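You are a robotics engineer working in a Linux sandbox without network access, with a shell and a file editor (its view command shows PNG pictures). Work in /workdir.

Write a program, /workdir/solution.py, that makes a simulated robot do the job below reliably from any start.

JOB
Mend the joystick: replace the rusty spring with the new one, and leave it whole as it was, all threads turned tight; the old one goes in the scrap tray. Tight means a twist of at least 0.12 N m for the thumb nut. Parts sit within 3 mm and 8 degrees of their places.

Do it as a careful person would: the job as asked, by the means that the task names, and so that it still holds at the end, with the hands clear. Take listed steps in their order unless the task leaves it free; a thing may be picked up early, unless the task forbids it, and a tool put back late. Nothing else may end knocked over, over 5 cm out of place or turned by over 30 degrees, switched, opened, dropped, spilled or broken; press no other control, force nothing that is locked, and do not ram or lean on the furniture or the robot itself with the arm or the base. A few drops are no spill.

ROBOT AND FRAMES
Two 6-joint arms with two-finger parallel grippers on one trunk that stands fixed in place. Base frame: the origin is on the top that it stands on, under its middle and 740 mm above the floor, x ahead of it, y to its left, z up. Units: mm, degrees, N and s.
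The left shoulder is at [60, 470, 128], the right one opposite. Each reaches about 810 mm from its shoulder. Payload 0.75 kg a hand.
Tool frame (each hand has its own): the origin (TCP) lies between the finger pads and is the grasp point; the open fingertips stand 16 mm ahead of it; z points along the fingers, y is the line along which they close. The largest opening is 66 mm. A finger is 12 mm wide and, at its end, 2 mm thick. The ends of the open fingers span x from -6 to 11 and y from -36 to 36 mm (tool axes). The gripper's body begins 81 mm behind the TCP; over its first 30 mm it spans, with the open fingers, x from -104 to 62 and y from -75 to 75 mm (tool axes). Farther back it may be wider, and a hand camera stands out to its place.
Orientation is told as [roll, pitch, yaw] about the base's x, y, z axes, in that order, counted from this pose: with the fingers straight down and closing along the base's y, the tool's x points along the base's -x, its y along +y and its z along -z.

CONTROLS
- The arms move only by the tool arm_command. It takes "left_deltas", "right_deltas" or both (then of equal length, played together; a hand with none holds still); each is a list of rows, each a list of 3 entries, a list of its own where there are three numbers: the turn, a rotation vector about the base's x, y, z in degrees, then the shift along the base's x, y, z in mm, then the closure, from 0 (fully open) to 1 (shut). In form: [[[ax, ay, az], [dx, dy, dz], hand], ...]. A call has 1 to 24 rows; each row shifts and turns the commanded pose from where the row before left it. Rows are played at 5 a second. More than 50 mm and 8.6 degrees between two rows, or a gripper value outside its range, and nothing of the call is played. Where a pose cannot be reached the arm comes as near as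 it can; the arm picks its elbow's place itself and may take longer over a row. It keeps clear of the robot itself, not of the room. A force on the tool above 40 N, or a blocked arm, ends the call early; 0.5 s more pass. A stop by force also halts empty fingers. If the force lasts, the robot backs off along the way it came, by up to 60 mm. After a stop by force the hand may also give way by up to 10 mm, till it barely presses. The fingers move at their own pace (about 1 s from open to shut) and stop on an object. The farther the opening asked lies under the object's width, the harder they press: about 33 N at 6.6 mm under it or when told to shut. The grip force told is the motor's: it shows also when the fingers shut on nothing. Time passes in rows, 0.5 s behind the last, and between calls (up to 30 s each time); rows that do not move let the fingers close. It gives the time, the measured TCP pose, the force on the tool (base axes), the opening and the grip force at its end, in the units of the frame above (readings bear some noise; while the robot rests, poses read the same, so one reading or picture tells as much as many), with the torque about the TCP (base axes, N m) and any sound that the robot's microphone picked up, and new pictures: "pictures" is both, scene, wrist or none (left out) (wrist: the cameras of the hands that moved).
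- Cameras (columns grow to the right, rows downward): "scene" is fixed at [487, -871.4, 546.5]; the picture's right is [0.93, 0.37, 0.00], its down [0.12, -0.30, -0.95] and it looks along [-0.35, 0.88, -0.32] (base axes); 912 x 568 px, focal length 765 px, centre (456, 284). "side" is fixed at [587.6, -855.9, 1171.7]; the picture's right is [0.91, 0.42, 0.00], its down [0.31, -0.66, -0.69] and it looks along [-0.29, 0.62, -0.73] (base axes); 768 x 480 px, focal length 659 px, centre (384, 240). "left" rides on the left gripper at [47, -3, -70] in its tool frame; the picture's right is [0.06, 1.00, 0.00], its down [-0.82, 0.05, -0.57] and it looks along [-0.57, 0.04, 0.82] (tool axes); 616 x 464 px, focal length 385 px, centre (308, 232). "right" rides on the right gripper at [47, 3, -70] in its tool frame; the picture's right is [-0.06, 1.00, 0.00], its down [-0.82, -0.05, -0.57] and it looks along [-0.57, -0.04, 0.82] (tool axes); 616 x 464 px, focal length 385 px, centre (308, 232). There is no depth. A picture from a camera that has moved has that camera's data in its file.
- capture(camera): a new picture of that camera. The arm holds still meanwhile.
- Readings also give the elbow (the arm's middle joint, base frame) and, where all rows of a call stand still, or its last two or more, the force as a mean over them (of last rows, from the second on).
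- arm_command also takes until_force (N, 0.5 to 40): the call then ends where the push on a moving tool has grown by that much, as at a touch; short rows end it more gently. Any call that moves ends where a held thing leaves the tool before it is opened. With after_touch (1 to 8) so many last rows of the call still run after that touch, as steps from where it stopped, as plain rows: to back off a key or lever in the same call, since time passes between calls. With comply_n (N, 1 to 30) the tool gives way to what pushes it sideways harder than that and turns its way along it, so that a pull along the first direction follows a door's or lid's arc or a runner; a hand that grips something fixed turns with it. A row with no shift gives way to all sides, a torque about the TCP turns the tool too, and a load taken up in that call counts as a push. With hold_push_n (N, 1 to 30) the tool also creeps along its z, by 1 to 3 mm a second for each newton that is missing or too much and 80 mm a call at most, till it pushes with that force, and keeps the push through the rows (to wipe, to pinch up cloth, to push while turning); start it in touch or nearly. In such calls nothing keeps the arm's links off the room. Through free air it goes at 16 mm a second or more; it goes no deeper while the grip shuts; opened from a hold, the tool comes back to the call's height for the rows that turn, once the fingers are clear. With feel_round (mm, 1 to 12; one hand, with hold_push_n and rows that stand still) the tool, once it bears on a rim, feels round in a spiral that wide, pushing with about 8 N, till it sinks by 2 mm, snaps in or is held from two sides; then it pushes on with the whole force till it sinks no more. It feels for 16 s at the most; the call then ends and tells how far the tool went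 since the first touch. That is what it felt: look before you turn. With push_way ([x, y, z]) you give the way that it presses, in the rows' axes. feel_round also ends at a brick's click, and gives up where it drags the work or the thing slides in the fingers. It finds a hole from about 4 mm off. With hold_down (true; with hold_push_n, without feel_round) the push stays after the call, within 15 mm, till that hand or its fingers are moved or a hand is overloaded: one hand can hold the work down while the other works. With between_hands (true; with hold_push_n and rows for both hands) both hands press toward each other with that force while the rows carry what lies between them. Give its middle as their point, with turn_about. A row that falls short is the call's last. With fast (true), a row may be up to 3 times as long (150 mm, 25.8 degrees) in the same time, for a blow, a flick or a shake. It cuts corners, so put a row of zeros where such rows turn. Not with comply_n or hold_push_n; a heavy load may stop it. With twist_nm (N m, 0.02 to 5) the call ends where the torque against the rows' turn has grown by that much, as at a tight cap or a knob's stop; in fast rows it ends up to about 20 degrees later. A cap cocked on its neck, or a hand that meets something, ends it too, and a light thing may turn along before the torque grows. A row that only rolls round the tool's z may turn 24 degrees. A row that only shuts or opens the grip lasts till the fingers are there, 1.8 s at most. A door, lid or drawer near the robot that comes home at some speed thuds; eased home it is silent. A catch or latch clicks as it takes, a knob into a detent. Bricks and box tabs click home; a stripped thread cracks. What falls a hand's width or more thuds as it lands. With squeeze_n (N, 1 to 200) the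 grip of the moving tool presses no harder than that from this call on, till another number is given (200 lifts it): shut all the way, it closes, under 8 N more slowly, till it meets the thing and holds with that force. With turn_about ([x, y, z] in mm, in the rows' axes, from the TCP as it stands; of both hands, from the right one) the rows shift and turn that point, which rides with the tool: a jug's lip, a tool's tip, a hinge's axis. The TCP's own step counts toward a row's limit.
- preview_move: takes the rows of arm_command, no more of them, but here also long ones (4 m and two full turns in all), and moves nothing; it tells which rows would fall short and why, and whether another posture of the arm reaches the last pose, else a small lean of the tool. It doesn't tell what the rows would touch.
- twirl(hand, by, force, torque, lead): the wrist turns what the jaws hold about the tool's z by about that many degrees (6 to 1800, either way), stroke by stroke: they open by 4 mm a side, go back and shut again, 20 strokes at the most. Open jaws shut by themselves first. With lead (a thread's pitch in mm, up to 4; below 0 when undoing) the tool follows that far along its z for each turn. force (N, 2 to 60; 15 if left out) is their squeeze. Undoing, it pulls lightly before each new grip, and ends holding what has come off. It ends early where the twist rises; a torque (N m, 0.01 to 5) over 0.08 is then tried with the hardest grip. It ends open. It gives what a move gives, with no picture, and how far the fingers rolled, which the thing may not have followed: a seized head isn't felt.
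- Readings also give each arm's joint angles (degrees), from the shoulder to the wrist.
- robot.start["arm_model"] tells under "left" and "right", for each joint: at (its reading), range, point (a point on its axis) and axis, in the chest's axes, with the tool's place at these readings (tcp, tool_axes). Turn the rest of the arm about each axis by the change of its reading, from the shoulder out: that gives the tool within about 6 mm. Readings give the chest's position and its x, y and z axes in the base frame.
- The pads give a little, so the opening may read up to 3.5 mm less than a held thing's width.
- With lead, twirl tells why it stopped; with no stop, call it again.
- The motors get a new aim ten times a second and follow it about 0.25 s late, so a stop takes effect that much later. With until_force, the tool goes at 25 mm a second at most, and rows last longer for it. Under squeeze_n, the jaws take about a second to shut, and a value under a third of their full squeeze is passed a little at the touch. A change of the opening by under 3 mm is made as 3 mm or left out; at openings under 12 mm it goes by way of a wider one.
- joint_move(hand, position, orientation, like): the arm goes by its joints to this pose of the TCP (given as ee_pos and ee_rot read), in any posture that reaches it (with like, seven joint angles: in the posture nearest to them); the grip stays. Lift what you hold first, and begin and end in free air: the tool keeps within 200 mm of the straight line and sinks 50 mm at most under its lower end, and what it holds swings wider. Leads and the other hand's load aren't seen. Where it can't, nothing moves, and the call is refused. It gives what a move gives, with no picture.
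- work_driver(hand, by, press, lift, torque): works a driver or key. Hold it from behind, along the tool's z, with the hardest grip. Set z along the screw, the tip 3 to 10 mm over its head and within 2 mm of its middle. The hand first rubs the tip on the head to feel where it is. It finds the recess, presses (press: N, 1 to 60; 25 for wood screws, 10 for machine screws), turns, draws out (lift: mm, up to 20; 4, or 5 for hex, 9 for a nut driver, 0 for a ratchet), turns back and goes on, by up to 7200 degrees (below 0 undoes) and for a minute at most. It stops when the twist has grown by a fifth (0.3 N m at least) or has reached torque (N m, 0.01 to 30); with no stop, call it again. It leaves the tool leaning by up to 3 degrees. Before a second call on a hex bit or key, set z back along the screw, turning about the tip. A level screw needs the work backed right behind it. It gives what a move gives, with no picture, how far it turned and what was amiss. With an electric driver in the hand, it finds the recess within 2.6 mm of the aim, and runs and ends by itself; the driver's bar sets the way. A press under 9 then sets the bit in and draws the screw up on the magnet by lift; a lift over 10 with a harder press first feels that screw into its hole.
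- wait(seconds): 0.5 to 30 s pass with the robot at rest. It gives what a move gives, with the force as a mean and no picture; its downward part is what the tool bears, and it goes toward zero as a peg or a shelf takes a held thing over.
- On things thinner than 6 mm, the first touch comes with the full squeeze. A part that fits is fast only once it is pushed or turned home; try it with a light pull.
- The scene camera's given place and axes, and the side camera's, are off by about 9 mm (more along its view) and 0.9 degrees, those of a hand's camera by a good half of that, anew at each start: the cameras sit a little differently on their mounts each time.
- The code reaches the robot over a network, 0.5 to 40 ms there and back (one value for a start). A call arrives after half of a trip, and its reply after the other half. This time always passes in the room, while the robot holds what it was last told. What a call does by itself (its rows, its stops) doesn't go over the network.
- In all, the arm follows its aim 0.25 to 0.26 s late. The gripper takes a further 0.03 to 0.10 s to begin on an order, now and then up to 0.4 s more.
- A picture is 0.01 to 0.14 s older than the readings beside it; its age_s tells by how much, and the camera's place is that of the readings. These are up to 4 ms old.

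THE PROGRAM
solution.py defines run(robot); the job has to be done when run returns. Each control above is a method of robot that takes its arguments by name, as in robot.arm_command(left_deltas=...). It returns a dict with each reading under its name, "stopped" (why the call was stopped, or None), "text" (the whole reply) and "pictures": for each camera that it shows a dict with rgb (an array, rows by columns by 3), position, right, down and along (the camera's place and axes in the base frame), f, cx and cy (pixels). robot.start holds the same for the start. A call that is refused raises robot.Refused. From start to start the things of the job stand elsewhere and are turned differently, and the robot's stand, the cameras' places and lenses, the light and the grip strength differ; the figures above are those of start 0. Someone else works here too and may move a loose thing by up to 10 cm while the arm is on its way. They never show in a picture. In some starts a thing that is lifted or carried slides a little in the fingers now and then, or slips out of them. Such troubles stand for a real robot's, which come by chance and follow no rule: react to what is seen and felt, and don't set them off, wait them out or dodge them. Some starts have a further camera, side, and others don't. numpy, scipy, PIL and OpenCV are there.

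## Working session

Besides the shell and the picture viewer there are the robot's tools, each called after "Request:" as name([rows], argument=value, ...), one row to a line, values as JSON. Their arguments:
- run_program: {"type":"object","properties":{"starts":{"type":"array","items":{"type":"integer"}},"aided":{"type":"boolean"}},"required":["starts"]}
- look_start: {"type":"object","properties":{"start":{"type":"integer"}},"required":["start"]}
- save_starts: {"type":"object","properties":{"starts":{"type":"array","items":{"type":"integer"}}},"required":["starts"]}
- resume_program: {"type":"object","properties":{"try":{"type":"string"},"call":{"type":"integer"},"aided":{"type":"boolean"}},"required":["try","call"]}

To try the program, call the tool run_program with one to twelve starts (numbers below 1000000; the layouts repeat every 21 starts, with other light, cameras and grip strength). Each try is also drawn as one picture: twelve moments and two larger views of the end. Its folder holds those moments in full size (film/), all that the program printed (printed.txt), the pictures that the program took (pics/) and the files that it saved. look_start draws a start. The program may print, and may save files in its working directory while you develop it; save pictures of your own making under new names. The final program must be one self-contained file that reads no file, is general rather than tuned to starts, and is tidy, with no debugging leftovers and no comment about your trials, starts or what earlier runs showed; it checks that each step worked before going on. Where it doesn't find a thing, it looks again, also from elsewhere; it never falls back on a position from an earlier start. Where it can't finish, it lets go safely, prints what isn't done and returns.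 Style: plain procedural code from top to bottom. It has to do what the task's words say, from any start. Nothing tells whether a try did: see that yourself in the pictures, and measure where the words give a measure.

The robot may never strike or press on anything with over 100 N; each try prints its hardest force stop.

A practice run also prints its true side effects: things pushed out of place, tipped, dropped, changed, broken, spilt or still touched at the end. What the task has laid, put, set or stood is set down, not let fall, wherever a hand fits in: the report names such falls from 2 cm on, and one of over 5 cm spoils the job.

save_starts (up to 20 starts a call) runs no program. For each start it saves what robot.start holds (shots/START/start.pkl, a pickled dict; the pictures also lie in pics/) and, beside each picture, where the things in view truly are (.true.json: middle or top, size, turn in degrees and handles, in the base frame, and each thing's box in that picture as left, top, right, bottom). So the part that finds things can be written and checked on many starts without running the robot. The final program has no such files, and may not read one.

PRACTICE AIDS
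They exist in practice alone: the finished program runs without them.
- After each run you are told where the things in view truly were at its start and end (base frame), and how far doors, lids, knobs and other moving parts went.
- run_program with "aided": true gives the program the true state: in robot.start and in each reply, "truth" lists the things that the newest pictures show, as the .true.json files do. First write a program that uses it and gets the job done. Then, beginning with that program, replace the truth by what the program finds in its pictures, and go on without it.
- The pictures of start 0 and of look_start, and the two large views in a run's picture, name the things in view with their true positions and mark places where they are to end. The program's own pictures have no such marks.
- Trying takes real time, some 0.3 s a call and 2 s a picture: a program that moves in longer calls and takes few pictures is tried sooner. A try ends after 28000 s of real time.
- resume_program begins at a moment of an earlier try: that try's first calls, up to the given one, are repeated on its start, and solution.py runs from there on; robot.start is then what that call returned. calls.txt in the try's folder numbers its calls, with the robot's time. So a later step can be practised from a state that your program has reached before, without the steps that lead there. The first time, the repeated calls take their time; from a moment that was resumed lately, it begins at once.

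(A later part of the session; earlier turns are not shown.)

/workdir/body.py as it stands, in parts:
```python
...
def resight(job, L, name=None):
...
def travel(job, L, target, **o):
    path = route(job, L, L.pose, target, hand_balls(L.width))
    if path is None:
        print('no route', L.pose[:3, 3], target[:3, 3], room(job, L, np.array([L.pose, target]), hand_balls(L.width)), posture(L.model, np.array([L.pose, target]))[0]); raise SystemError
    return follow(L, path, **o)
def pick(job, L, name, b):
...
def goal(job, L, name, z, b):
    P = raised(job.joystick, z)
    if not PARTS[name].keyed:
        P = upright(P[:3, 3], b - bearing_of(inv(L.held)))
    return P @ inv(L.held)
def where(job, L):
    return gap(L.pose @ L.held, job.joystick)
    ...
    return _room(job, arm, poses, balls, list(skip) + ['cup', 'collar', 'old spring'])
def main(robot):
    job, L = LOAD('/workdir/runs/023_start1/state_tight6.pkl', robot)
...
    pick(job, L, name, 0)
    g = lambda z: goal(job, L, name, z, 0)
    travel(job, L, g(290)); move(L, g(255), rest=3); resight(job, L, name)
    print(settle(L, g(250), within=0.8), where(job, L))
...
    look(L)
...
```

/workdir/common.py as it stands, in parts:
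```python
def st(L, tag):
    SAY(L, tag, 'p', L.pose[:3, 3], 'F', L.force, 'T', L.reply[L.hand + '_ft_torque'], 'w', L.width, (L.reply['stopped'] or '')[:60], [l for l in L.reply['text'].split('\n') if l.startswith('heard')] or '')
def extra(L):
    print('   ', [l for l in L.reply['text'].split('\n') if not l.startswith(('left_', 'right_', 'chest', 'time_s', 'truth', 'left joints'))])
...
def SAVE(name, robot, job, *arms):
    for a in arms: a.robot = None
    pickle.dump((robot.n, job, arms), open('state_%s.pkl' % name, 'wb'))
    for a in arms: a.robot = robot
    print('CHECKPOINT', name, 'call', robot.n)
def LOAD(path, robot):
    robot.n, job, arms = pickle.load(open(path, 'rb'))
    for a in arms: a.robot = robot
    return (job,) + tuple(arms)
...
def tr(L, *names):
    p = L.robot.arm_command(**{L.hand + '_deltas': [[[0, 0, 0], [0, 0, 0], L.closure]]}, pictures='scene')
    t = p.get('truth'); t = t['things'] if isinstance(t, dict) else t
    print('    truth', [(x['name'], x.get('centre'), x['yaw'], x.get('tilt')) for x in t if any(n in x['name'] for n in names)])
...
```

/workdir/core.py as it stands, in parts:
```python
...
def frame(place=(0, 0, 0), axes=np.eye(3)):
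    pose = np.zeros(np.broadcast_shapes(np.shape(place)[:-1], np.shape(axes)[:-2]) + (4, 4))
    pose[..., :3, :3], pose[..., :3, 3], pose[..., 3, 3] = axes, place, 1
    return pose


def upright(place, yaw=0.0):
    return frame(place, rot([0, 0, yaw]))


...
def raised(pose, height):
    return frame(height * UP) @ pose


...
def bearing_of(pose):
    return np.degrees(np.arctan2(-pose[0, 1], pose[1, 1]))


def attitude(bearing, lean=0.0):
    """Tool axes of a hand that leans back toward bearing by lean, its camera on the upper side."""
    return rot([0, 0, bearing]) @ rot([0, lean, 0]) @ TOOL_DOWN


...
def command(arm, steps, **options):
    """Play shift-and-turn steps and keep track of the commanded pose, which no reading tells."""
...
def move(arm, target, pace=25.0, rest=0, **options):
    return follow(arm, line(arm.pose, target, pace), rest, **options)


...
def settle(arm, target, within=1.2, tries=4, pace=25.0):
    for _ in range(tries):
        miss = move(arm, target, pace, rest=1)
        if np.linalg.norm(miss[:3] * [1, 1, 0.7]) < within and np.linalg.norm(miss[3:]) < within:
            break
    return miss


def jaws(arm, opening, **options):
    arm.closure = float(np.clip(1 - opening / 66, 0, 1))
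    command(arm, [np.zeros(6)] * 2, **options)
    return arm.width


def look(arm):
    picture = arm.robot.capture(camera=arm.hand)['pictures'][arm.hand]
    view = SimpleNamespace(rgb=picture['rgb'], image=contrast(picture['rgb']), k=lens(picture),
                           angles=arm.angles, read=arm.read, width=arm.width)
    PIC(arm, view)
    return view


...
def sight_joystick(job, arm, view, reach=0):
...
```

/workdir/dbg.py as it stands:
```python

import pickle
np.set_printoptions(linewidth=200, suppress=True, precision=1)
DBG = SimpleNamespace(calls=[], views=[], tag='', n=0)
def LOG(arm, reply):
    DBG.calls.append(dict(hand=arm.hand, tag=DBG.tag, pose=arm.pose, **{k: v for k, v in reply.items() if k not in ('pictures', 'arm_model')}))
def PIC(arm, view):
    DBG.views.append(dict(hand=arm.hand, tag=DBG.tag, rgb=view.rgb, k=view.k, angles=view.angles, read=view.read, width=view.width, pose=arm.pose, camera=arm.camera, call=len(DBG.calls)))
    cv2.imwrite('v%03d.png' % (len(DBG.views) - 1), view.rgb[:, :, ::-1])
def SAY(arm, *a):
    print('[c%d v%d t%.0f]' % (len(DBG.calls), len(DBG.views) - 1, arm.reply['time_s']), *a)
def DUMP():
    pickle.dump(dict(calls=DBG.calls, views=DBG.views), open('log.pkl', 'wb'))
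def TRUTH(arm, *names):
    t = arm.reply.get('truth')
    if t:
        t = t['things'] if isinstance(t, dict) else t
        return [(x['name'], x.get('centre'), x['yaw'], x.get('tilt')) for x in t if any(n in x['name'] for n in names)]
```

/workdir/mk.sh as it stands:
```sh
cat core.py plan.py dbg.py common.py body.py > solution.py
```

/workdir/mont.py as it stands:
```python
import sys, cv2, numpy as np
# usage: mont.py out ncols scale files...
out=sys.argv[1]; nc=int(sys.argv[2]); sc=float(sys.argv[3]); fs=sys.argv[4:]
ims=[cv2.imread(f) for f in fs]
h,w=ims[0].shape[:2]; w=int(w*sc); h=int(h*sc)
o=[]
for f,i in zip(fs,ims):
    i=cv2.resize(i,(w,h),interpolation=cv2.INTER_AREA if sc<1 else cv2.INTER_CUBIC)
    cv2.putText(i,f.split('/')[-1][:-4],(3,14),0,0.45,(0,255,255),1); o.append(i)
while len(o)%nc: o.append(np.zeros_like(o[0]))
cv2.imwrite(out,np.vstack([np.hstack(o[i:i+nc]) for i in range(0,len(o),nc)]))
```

Request:
resume_program(try="023_start1", call=586, aided=true)

```text
start 1: the program ran to its end; ended at 935 s after 79 calls; force stops 0; side effects: fs nut is still touched; picture: runs/026_start1/film.png
truly, at the start (base frame, mm): new spring middle [22.0, 248.0, 15.0], turned -38.0 degrees; spring cup middle [150.0, 100.0, 88.0], turned -90.0 degrees; spacer collar middle [150.0, 100.0, 104.0], turned -90.0 degrees; hand rest middle [150.0, 100.0, 120.0], turned -90.0 degrees; rubber grip middle [150.0, 100.0, 158.0], turned -90.0 degrees; stick head middle [148.0, 100.0, 204.0], turned -90.0 degrees; thumb nut middle [150.0, 100.0, 229.0], turned -90.0 degrees; end cap middle [150.0, 100.0, 246.0], turned -90.0 degrees; rusty spring middle [150.0, 100.0, 65.0], turned -90.0 degrees; scrap top [80.0, -200.0, 4.0], turned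 -90.0 degrees; pliers middle [453.0, -443.0, 8.0], turned -75.0 degrees; joystick leaflet middle [484.0, 341.0, 133.0], turned -96.0 degrees; torch middle [600.0, -400.0, 22.0], turned -100.0 degrees; joystick base middle [150.0, 100.0, 123.0], turned -90.0 degrees
truly, at the end (base frame, mm): new spring middle [149.0, 103.0, 65.0], turned 138.0 degrees; spring cup middle [150.0, 102.0, 88.0], turned -43.0 degrees; spacer collar middle [151.0, 103.0, 104.0], turned -50.0 degrees; hand rest middle [151.0, 102.0, 120.0], turned -88.0 degrees; rubber grip middle [151.0, 102.0, 158.0], turned -88.0 degrees; stick head middle [149.0, 102.0, 204.0], turned -88.0 degrees; thumb nut middle [151.0, 102.0, 229.0], turned -81.0 degrees; end cap middle [174.0, 299.0, 8.0], turned -90.0 degrees; rusty spring middle [305.0, -24.0, 15.0], turned -29.0 degrees; scrap top [80.0, -200.0, 4.0], turned -90.0 degrees; joystick base middle [151.0, 102.0, 123.0], turned -94.0 degrees; pliers middle [453.0, -443.0, 8.0], turned -75.0 degrees; scrap tray middle [80.0, -200.0, 13.0], turned -90.0 degrees; torch middle [600.0, -400.0, 22.0], turned -100.0 degrees
[c12 v0 t855] undo 0.06 turned 1 p [147.1 102.7 240. ] F [-0.8  2.6  0.4] T [-0.02, -0.1, 0.24] w 19.5 stopped in row 3 (left hand): the torque grew by the amount  
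    truth [('thumb nut', [151.0, 102.0, 229.0], -110.0, 0), ('joystick base', [151.0, 102.0, 123.0], -94.0, 0)]
[c20 v1 t867] undo 0.1 turned 30 p [145.9 102.4 241.4] F [ 1.6 -6.1  6.1] T [0.22, 0.18, -0.14] w 19.5  
    truth [('thumb nut', [151.0, 102.0, 229.0], -79.0, 0), ('joystick base', [151.0, 102.0, 123.0], -94.0, 0)]
[c26 v2 t877] TIGHTEN 0.08 turned -21 p [146.5 102.7 241.5] F [0.3 1.1 0.4] T [0.09, -0.02, -0.23] w 19.3 stopped in row 6 (left hand): the torque grew by the amount  
    truth [('thumb nut', [151.0, 102.0, 229.0], -97.0, 0), ('joystick base', [151.0, 102.0, 123.0], -94.0, 0)]
[c36 v3 t891] undo 0.06 turned 30 p [145.7 102.1 241.2] F [ 1.6 -2.5  4.4] T [0.19, 0.14, -0.13] w 19.3  
    truth [('thumb nut', [151.0, 102.0, 229.0], -73.0, 0), ('joystick base', [151.0, 102.0, 123.0], -94.0, 0)]
[c46 v4 t909] TIGHTEN 0.22 turned -80 p [145.7 109.2 241.4] F [-3.  12.6  0.7] T [-0.15, -0.16, 0.1] w 17.6  
    truth [('thumb nut', [151.0, 102.0, 229.0], -113.0, 0), ('joystick base', [151.0, 102.0, 123.0], -94.0, 0)]
[c56 v5 t922] undo 0.06 turned 1 p [146.7 102.7 241. ] F [-1.1  3.4 -1.4] T [-0.01, -0.1, 0.2] w 19.5 stopped in row 3 (left hand): the torque grew by the amount  
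    truth [('thumb nut', [151.0, 102.0, 229.0], -110.0, 0), ('joystick base', [151.0, 102.0, 123.0], -94.0, 0)]
[c65 v6 t935] undo 0.1 turned 30 p [147.4 103.2 240.5] F [0.1 2.8 0.8] T [0.0, 0.18, -0.13] w 19.5  
    truth [('thumb nut', [151.0, 102.0, 229.0], -81.0, 0), ('joystick base', [151.0, 102.0, 123.0], -94.0, 0)]
```

```bash
cd /workdir && cut -c1-200 $(ls -d runs/*|tail -1)/printed.txt | head -14
```

```text
[c12 v0 t855] undo 0.06 turned 1 p [147.1 102.7 240. ] F [-0.8  2.6  0.4] T [-0.02, -0.1, 0.24] w 19.5 stopped in row 3 (left hand): the torque grew by the amount  
    truth [('thumb nut', [151.0, 102.0, 229.0], -110.0, 0), ('joystick base', [151.0, 102.0, 123.0], -94.0, 0)]
[c20 v1 t867] undo 0.1 turned 30 p [145.9 102.4 241.4] F [ 1.6 -6.1  6.1] T [0.22, 0.18, -0.14] w 19.5  
    truth [('thumb nut', [151.0, 102.0, 229.0], -79.0, 0), ('joystick base', [151.0, 102.0, 123.0], -94.0, 0)]
[c26 v2 t877] TIGHTEN 0.08 turned -21 p [146.5 102.7 241.5] F [0.3 1.1 0.4] T [0.09, -0.02, -0.23] w 19.3 stopped in row 6 (left hand): the torque grew by the amount  
    truth [('thumb nut', [151.0, 102.0, 229.0], -97.0, 0), ('joystick base', [151.0, 102.0, 123.0], -94.0, 0)]
[c36 v3 t891] undo 0.06 turned 30 p [145.7 102.1 241.2] F [ 1.6 -2.5  4.4] T [0.19, 0.14, -0.13] w 19.3  
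    truth [('thumb nut', [151.0, 102.0, 229.0], -73.0, 0), ('joystick base', [151.0, 102.0, 123.0], -94.0, 0)]
[c46 v4 t909] TIGHTEN 0.22 turned -80 p [145.7 109.2 241.4] F [-3.  12.6  0.7] T [-0.15, -0.16, 0.1] w 17.6  
    truth [('thumb nut', [151.0, 102.0, 229.0], -113.0, 0), ('joystick base', [151.0, 102.0, 123.0], -94.0, 0)]
[c56 v5 t922] undo 0.06 turned 1 p [146.7 102.7 241. ] F [-1.1  3.4 -1.4] T [-0.01, -0.1, 0.2] w 19.5 stopped in row 3 (left hand): the torque grew by the amount  
    truth [('thumb nut', [151.0, 102.0, 229.0], -110.0, 0), ('joystick base', [151.0, 102.0, 123.0], -94.0, 0)]
[c65 v6 t935] undo 0.1 turned 30 p [147.4 103.2 240.5] F [0.1 2.8 0.8] T [0.0, 0.18, -0.13] w 19.5  
    truth [('thumb nut', [151.0, 102.0, 229.0], -81.0, 0), ('joystick base', [151.0, 102.0, 123.0], -94.0, 0)]
```

```bash
cd /workdir
python - <<'E'
s=open('body.py').read()
s=s[:s.index("def main(robot):")]+'''def main(robot):
    job, L = LOAD('/workdir/runs/023_start1/state_tight6.pkl', robot)
    jaws(L, 40); move(L, raised(L.pose, 50)); job.stacked.append('nut')
    v = look(L); pose, q, _ = sight_joystick(job, L, v, 30); J = L.pose @ L.camera @ pose @ frame([0, 0, 230]); job.joystick = upright([J[0, 3], J[1, 3], 0], bearing_of(J))
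    name = 'cap'
    pick(job, L, name, 0)
    g = lambda z: goal(job, L, name, z, 0)
    travel(job, L, g(290)); move(L, g(255), rest=3); resight(job, L, name)
    print(settle(L, g(250), within=0.8), where(job, L))
    SAVE('cap_over', robot, job, L)
    for z in (245, 241, 237, 236, 235, 234):
        move(L, g(z), pace=4, rest=2); st(L, 'z %d %s' % (z, where(job, L))); tr(L, 'cap', 'base')
    look(L)
    jaws(L, 40); move(L, raised(L.pose, 25), rest=2); look(L); tr(L, 'cap', 'base')
    jaws(L, 0); settle(L, frame(job.joystick[:3, 3] + [0, 0, 275], attitude(0)))
    command(L, [np.zeros(6)] * 15, hold_push_n=25); st(L, 'push'); extra(L); tr(L, 'cap', 'base')
    move(L, raised(L.pose, 25), rest=2); st(L, 'off'); tr(L, 'cap', 'base')
'''
open('body.py','w').write(s)
E
sh mk.sh
```

```text
(no output)
```

Request:
resume_program(try="023_start1", call=586, aided=true)

```text
start 1: the program ran to its end; ended at 894 s after 44 calls; force stops 0; side effects: fs cap is still touched; picture: runs/027_start1/film.png
truly, at the start (base frame, mm): new spring middle [22.0, 248.0, 15.0], turned -38.0 degrees; spring cup middle [150.0, 100.0, 88.0], turned -90.0 degrees; spacer collar middle [150.0, 100.0, 104.0], turned -90.0 degrees; hand rest middle [150.0, 100.0, 120.0], turned -90.0 degrees; rubber grip middle [150.0, 100.0, 158.0], turned -90.0 degrees; stick head middle [148.0, 100.0, 204.0], turned -90.0 degrees; thumb nut middle [150.0, 100.0, 229.0], turned -90.0 degrees; end cap middle [150.0, 100.0, 246.0], turned -90.0 degrees; rusty spring middle [150.0, 100.0, 65.0], turned -90.0 degrees; scrap top [80.0, -200.0, 4.0], turned -90.0 degrees; pliers middle [453.0, -443.0, 8.0], turned -75.0 degrees; joystick leaflet middle [484.0, 341.0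, 133.0], turned -96.0 degrees; torch middle [600.0, -400.0, 22.0], turned -100.0 degrees; joystick base middle [150.0, 100.0, 123.0], turned -90.0 degrees
truly, at the end (base frame, mm): new spring middle [149.0, 103.0, 65.0], turned 136.0 degrees; spring cup middle [150.0, 102.0, 88.0], turned -45.0 degrees; spacer collar middle [151.0, 103.0, 104.0], turned -53.0 degrees; hand rest middle [150.0, 103.0, 120.0], turned -94.0 degrees; rubber grip middle [150.0, 103.0, 158.0], turned -95.0 degrees; stick head middle [149.0, 103.0, 204.0], turned -94.0 degrees; thumb nut middle [151.0, 102.0, 229.0], turned -113.0 degrees; end cap middle [151.0, 102.0, 246.0], turned -89.0 degrees; rusty spring middle [305.0, -24.0, 15.0], turned -29.0 degrees; scrap top [80.0, -200.0, 4.0], turned -90.0 degrees; joystick base middle [151.0, 102.0, 123.0], turned -94.0 degrees; pliers middle [453.0, -443.0, 8.0], turned -75.0 degrees; scrap tray middle [80.0, -200.0, 13.0], turned -90.0 degrees; torch middle [600.0, -400.0, 22.0], turned -100.0 degrees
grasp cap -0.0 57.88820943521108
  see cap q 1.00 [-2.8  1.1 -0.2 -0.  -0.  -0. ]
[ 1.  -0.7  0.3  0.  -0.2  0.1]
[c9 v1 t857] cap p [171.9 301.3  17.9] F [-0.7 -1.1  3.9] T [-0.02, 0.0, 0.1] w 16.9  
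  see cap q 1.00 [ 0.2  0.2  0.2  0.  -0.  -0. ]
  see cap q 1.00 [-0.2 -0.   0.2 -0.  -0.1  0. ]
  resight q 0.89 [ 0.7  0.4  0.8 -0.  -0.  -0. ]
[ 0.5  1.2  1.7  0.2 -0.2  0. ] [ -0.5  -1.2 248.3  -0.1   0.2   4. ]
CHECKPOINT cap_over call 606
[c17 v3 t870] z 245 [  0.8   0.4 244.6   0.1  -0.2   4.1] p [148.1 103.3 262.1] F [ 1.7 -8.4  3.8] T [0.08, 0.09, 0.02] w 16.9  
    truth [('end cap', [151.0, 103.0, 252.0], -89.0, 0), ('joystick base', [151.0, 102.0, 123.0], -94.0, 0)]
[c18 v3 t872] z 241 [  0.1  -0.3 240.7  -0.2  -0.1   4.1] p [147.4 102.7 258.2] F [ 3.4 -9.9  4.9] T [0.05, -0.05, -0.01] w 16.9  
    truth [('end cap', [150.0, 102.0, 248.0], -89.0, 0), ('joystick base', [151.0, 102.0, 123.0], -94.0, 0)]
[c19 v3 t874] z 237 [  0.1  -0.1 239.1  -0.3  -0.    4.1] p [147.4 102.9 256.5] F [ 3.4 -9.2  5.8] T [0.08, 0.06, -0.02] w 16.9  
    truth [('end cap', [150.0, 102.0, 247.0], -89.0, 0), ('joystick base', [151.0, 102.0, 123.0], -94.0, 0)]
[c20 v3 t876] z 236 [  0.2  -0.1 239.   -0.6   0.1   3.9] p [147.6 103.  256.4] F [ 1.3 -5.   8.5] T [-0.04, 0.03, 0.01] w 16.9  
    truth [('end cap', [150.0, 102.0, 247.0], -90.0, 1), ('joystick base', [151.0, 102.0, 123.0], -94.0, 0)]
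[c21 v3 t877] z 235 [  0.2  -0.1 238.9  -0.6   0.1   4.3] p [147.6 103.  256.3] F [ 1.3 -5.2 13.5] T [0.13, -0.03, -0.07] w 16.9  
    truth [('end cap', [150.0, 102.0, 247.0], -89.0, 1), ('joystick base', [151.0, 102.0, 123.0], -94.0, 0)]
[c22 v3 t880] z 234 [  0.8  -0.5 237.8  -1.   -0.3   4.3] p [148.  102.8 255.3] F [ 1.6 -4.  14.9] T [0.13, 0.14, 0.03] w 16.9  ['heard: snap']
    truth [('end cap', [151.0, 102.0, 246.0], -89.0, 1), ('joystick base', [151.0, 102.0, 123.0], -94.0, 0)]
    truth [('end cap', [151.0, 102.0, 246.0], -89.0, 0), ('joystick base', [151.0, 102.0, 123.0], -94.0, 0)]
[c28 v5 t891] push p [147.6 103.9 270.7] F [ 1.  -4.4 33.7] T [0.2, 0.26, 0.09] w 0.0  
    []
    truth [('end cap', [151.0, 102.0, 246.0], -89.0, 1), ('joystick base', [151.0, 102.0, 123.0], -94.0, 0)]
[c29 v5 t893] off p [147.8 102.5 270.6] F [-0.8  6.2  0.2] T [-0.14, 0.03, 0.1] w 0.0  
    truth [('end cap', [151.0, 102.0, 246.0], -89.0, 0), ('joystick base', [151.0, 102.0, 123.0], -94.0, 0)]
```

```bash
cd /workdir && cut -c1-200 $(ls -d runs/*|tail -1)/printed.txt | head -16
```

```text
grasp cap -0.0 57.88820943521108
  see cap q 1.00 [-2.8  1.1 -0.2 -0.  -0.  -0. ]
[ 1.  -0.7  0.3  0.  -0.2  0.1]
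[c9 v1 t857] cap p [171.9 301.3  17.9] F [-0.7 -1.1  3.9] T [-0.02, 0.0, 0.1] w 16.9  
  see cap q 1.00 [ 0.2  0.2  0.2  0.  -0.  -0. ]
  see cap q 1.00 [-0.2 -0.   0.2 -0.  -0.1  0. ]
  resight q 0.89 [ 0.7  0.4  0.8 -0.  -0.  -0. ]
[ 0.5  1.2  1.7  0.2 -0.2  0. ] [ -0.5  -1.2 248.3  -0.1   0.2   4. ]
CHECKPOINT cap_over call 606
[c17 v3 t870] z 245 [  0.8   0.4 244.6   0.1  -0.2   4.1] p [148.1 103.3 262.1] F [ 1.7 -8.4  3.8] T [0.08, 0.09, 0.02] w 16.9  
    truth [('end cap', [151.0, 103.0, 252.0], -89.0, 0), ('joystick base', [151.0, 102.0, 123.0], -94.0, 0)]
[c18 v3 t872] z 241 [  0.1  -0.3 240.7  -0.2  -0.1   4.1] p [147.4 102.7 258.2] F [ 3.4 -9.9  4.9] T [0.05, -0.05, -0.01] w 16.9  
    truth [('end cap', [150.0, 102.0, 248.0], -89.0, 0), ('joystick base', [151.0, 102.0, 123.0], -94.0, 0)]
[c19 v3 t874] z 237 [  0.1  -0.1 239.1  -0.3  -0.    4.1] p [147.4 102.9 256.5] F [ 3.4 -9.2  5.8] T [0.08, 0.06, -0.02] w 16.9  
    truth [('end cap', [150.0, 102.0, 247.0], -89.0, 0), ('joystick base', [151.0, 102.0, 123.0], -94.0, 0)]
[c20 v3 t876] z 236 [  0.2  -0.1 239.   -0.6   0.1   3.9] p [147.6 103.  256.4] F [ 1.3 -5.   8.5] T [-0.04, 0.03, 0.01] w 16.9  
```

```bash
cd /workdir
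python mont.py tmp/m.png 4 0.5 $(for s in 0 2 5 16; do echo shots/$s/pics/*scene.png shots/$s/pics/*left.png shots/$s/pics/*right.png; ls shots/$s/pics/*side.png 2>/dev/null || echo shots/$s/pics/*left.png; done); python - <<'E'
import json,glob,pickle,collections,numpy as np
for s in range(21):
    th={}
    for n in (s,s+21):
        for f in glob.glob(f'/workdir/shots/{n}/pics/*.true.json'):
            for x in json.load(open(f))['things']: th[x['name']]=x
    st=pickle.load(open(f'/workdir/shots/{s}/start.pkl','rb'))
    print(s,np.round(st['left_ee_pos']).astype(int).tolist(),np.round(st['right_ee_pos']).astype(int).tolist(),[(k,[int(v) for v in x['centre'][:2]],int(x['size'][2])) for k,x in th.items() if not any(w in k for w in('cup','collar','rest','grip','head','nut','cap','rusty','scrap','base'))])
E
```

```text
0 [226, 352, 395] [300, -469, 324] [('new spring', [247, -160], 30)]
1 [245, 340, 365] [300, -471, 324] [('new spring', [22, 248], 30), ('pliers', [453, -443], 16), ('joystick leaflet', [484, 341], 265), ('torch', [600, -400], 44)]
2 [276, 363, 365] [300, -469, 324] [('new spring', [135, 337], 30), ('pliers', [403, -393], 16), ('joystick leaflet', [480, 418], 265), ('torch', [550, -350], 44)]
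3 [248, 338, 365] [300, -470, 324] [('new spring', [97, 287], 30), ('pliers', [403, -393], 16), ('joystick leaflet', [389, 527], 265), ('torch', [550, -350], 44)]
4 [275, 316, 365] [300, -470, 324] [('new spring', [36, 299], 30), ('pliers', [453, -443], 16), ('joystick leaflet', [387, 506], 265), ('torch', [600, -400], 44)]
5 [279, 220, 364] [300, -470, 324] [('new spring', [14, 248], 30), ('joystick leaflet', [383, 339], 265), ('pliers', [453, -493], 16), ('torch', [600, -450], 44)]
6 [270, 321, 365] [300, -470, 324] [('new spring', [78, 340], 30), ('joystick leaflet', [480, 362], 265), ('pliers', [453, -393], 16), ('torch', [600, -350], 44)]
7 [263, 326, 365] [300, -470, 323] [('new spring', [143, 226], 30), ('joystick leaflet', [390, 277], 265), ('pliers', [453, -443], 16), ('torch', [600, -400], 44)]
8 [264, 326, 365] [300, -470, 324] [('new spring', [21, 267], 30), ('joystick leaflet', [370, 342], 265), ('pliers', [453, -443], 16), ('torch', [600, -400], 44)]
9 [250, 336, 365] [300, -470, 323] [('new spring', [265, -185], 30)]
10 [268, 322, 365] [300, -470, 324] [('new spring', [-2, 213], 30), ('pliers', [453, -443], 16), ('joystick leaflet', [490, 379], 265), ('torch', [600, -400], 44)]
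11 [302, 347, 364] [300, -469, 323] [('new spring', [139, 313], 30), ('joystick leaflet', [416, 468], 265), ('pliers', [453, -443], 16), ('torch', [600, -400], 44)]
12 [250, 336, 365] [300, -470, 323] [('new spring', [22, 242], 30), ('pliers', [453, -443], 16), ('joystick leaflet', [425, 496], 265), ('torch', [600, -400], 44)]
13 [288, 206, 364] [300, -470, 323] [('new spring', [25, 151], 30), ('pliers', [453, -493], 16), ('joystick leaflet', [380, 416], 265), ('torch', [600, -450], 44)]
14 [273, 317, 364] [300, -470, 323] [('new spring', [50, 335], 30), ('joystick leaflet', [457, 339], 265), ('pliers', [453, -443], 16), ('torch', [600, -400], 44)]
15 [284, 213, 364] [300, -470, 323] [('new spring', [180, 198], 30), ('pliers', [453, -493], 16), ('joystick leaflet', [427, 370], 265), ('torch', [600, -450], 44)]
16 [300, 293, 365] [300, -470, 323] [('new spring', [23, 99], 30), ('pliers', [453, -443], 16), ('joystick leaflet', [419, 481], 265), ('torch', [600, -400], 44)]
17 [253, 334, 365] [300, -470, 324] [('new spring', [126, 249], 30), ('joystick leaflet', [398, 259], 265), ('pliers', [453, -443], 16), ('torch', [600, -400], 44)]
18 [286, 307, 365] [300, -470, 324] [('new spring', [23, 336], 30), ('joystick leaflet', [418, 413], 265), ('pliers', [453, -443], 16), ('torch', [600, -400], 44)]
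19 [291, 416, 365] [300, -469, 324] [('new spring', [33, 142], 30), ('joystick leaflet', [423, 465], 265), ('pliers', [453, -443], 16), ('torch', [600, -400], 44)]
20 [290, 408, 365] [300, -470, 324] [('new spring', [196, 292], 30), ('joystick leaflet', [397, 443], 265), ('pliers', [453, -443], 16), ('torch', [600, -400], 44)]
```

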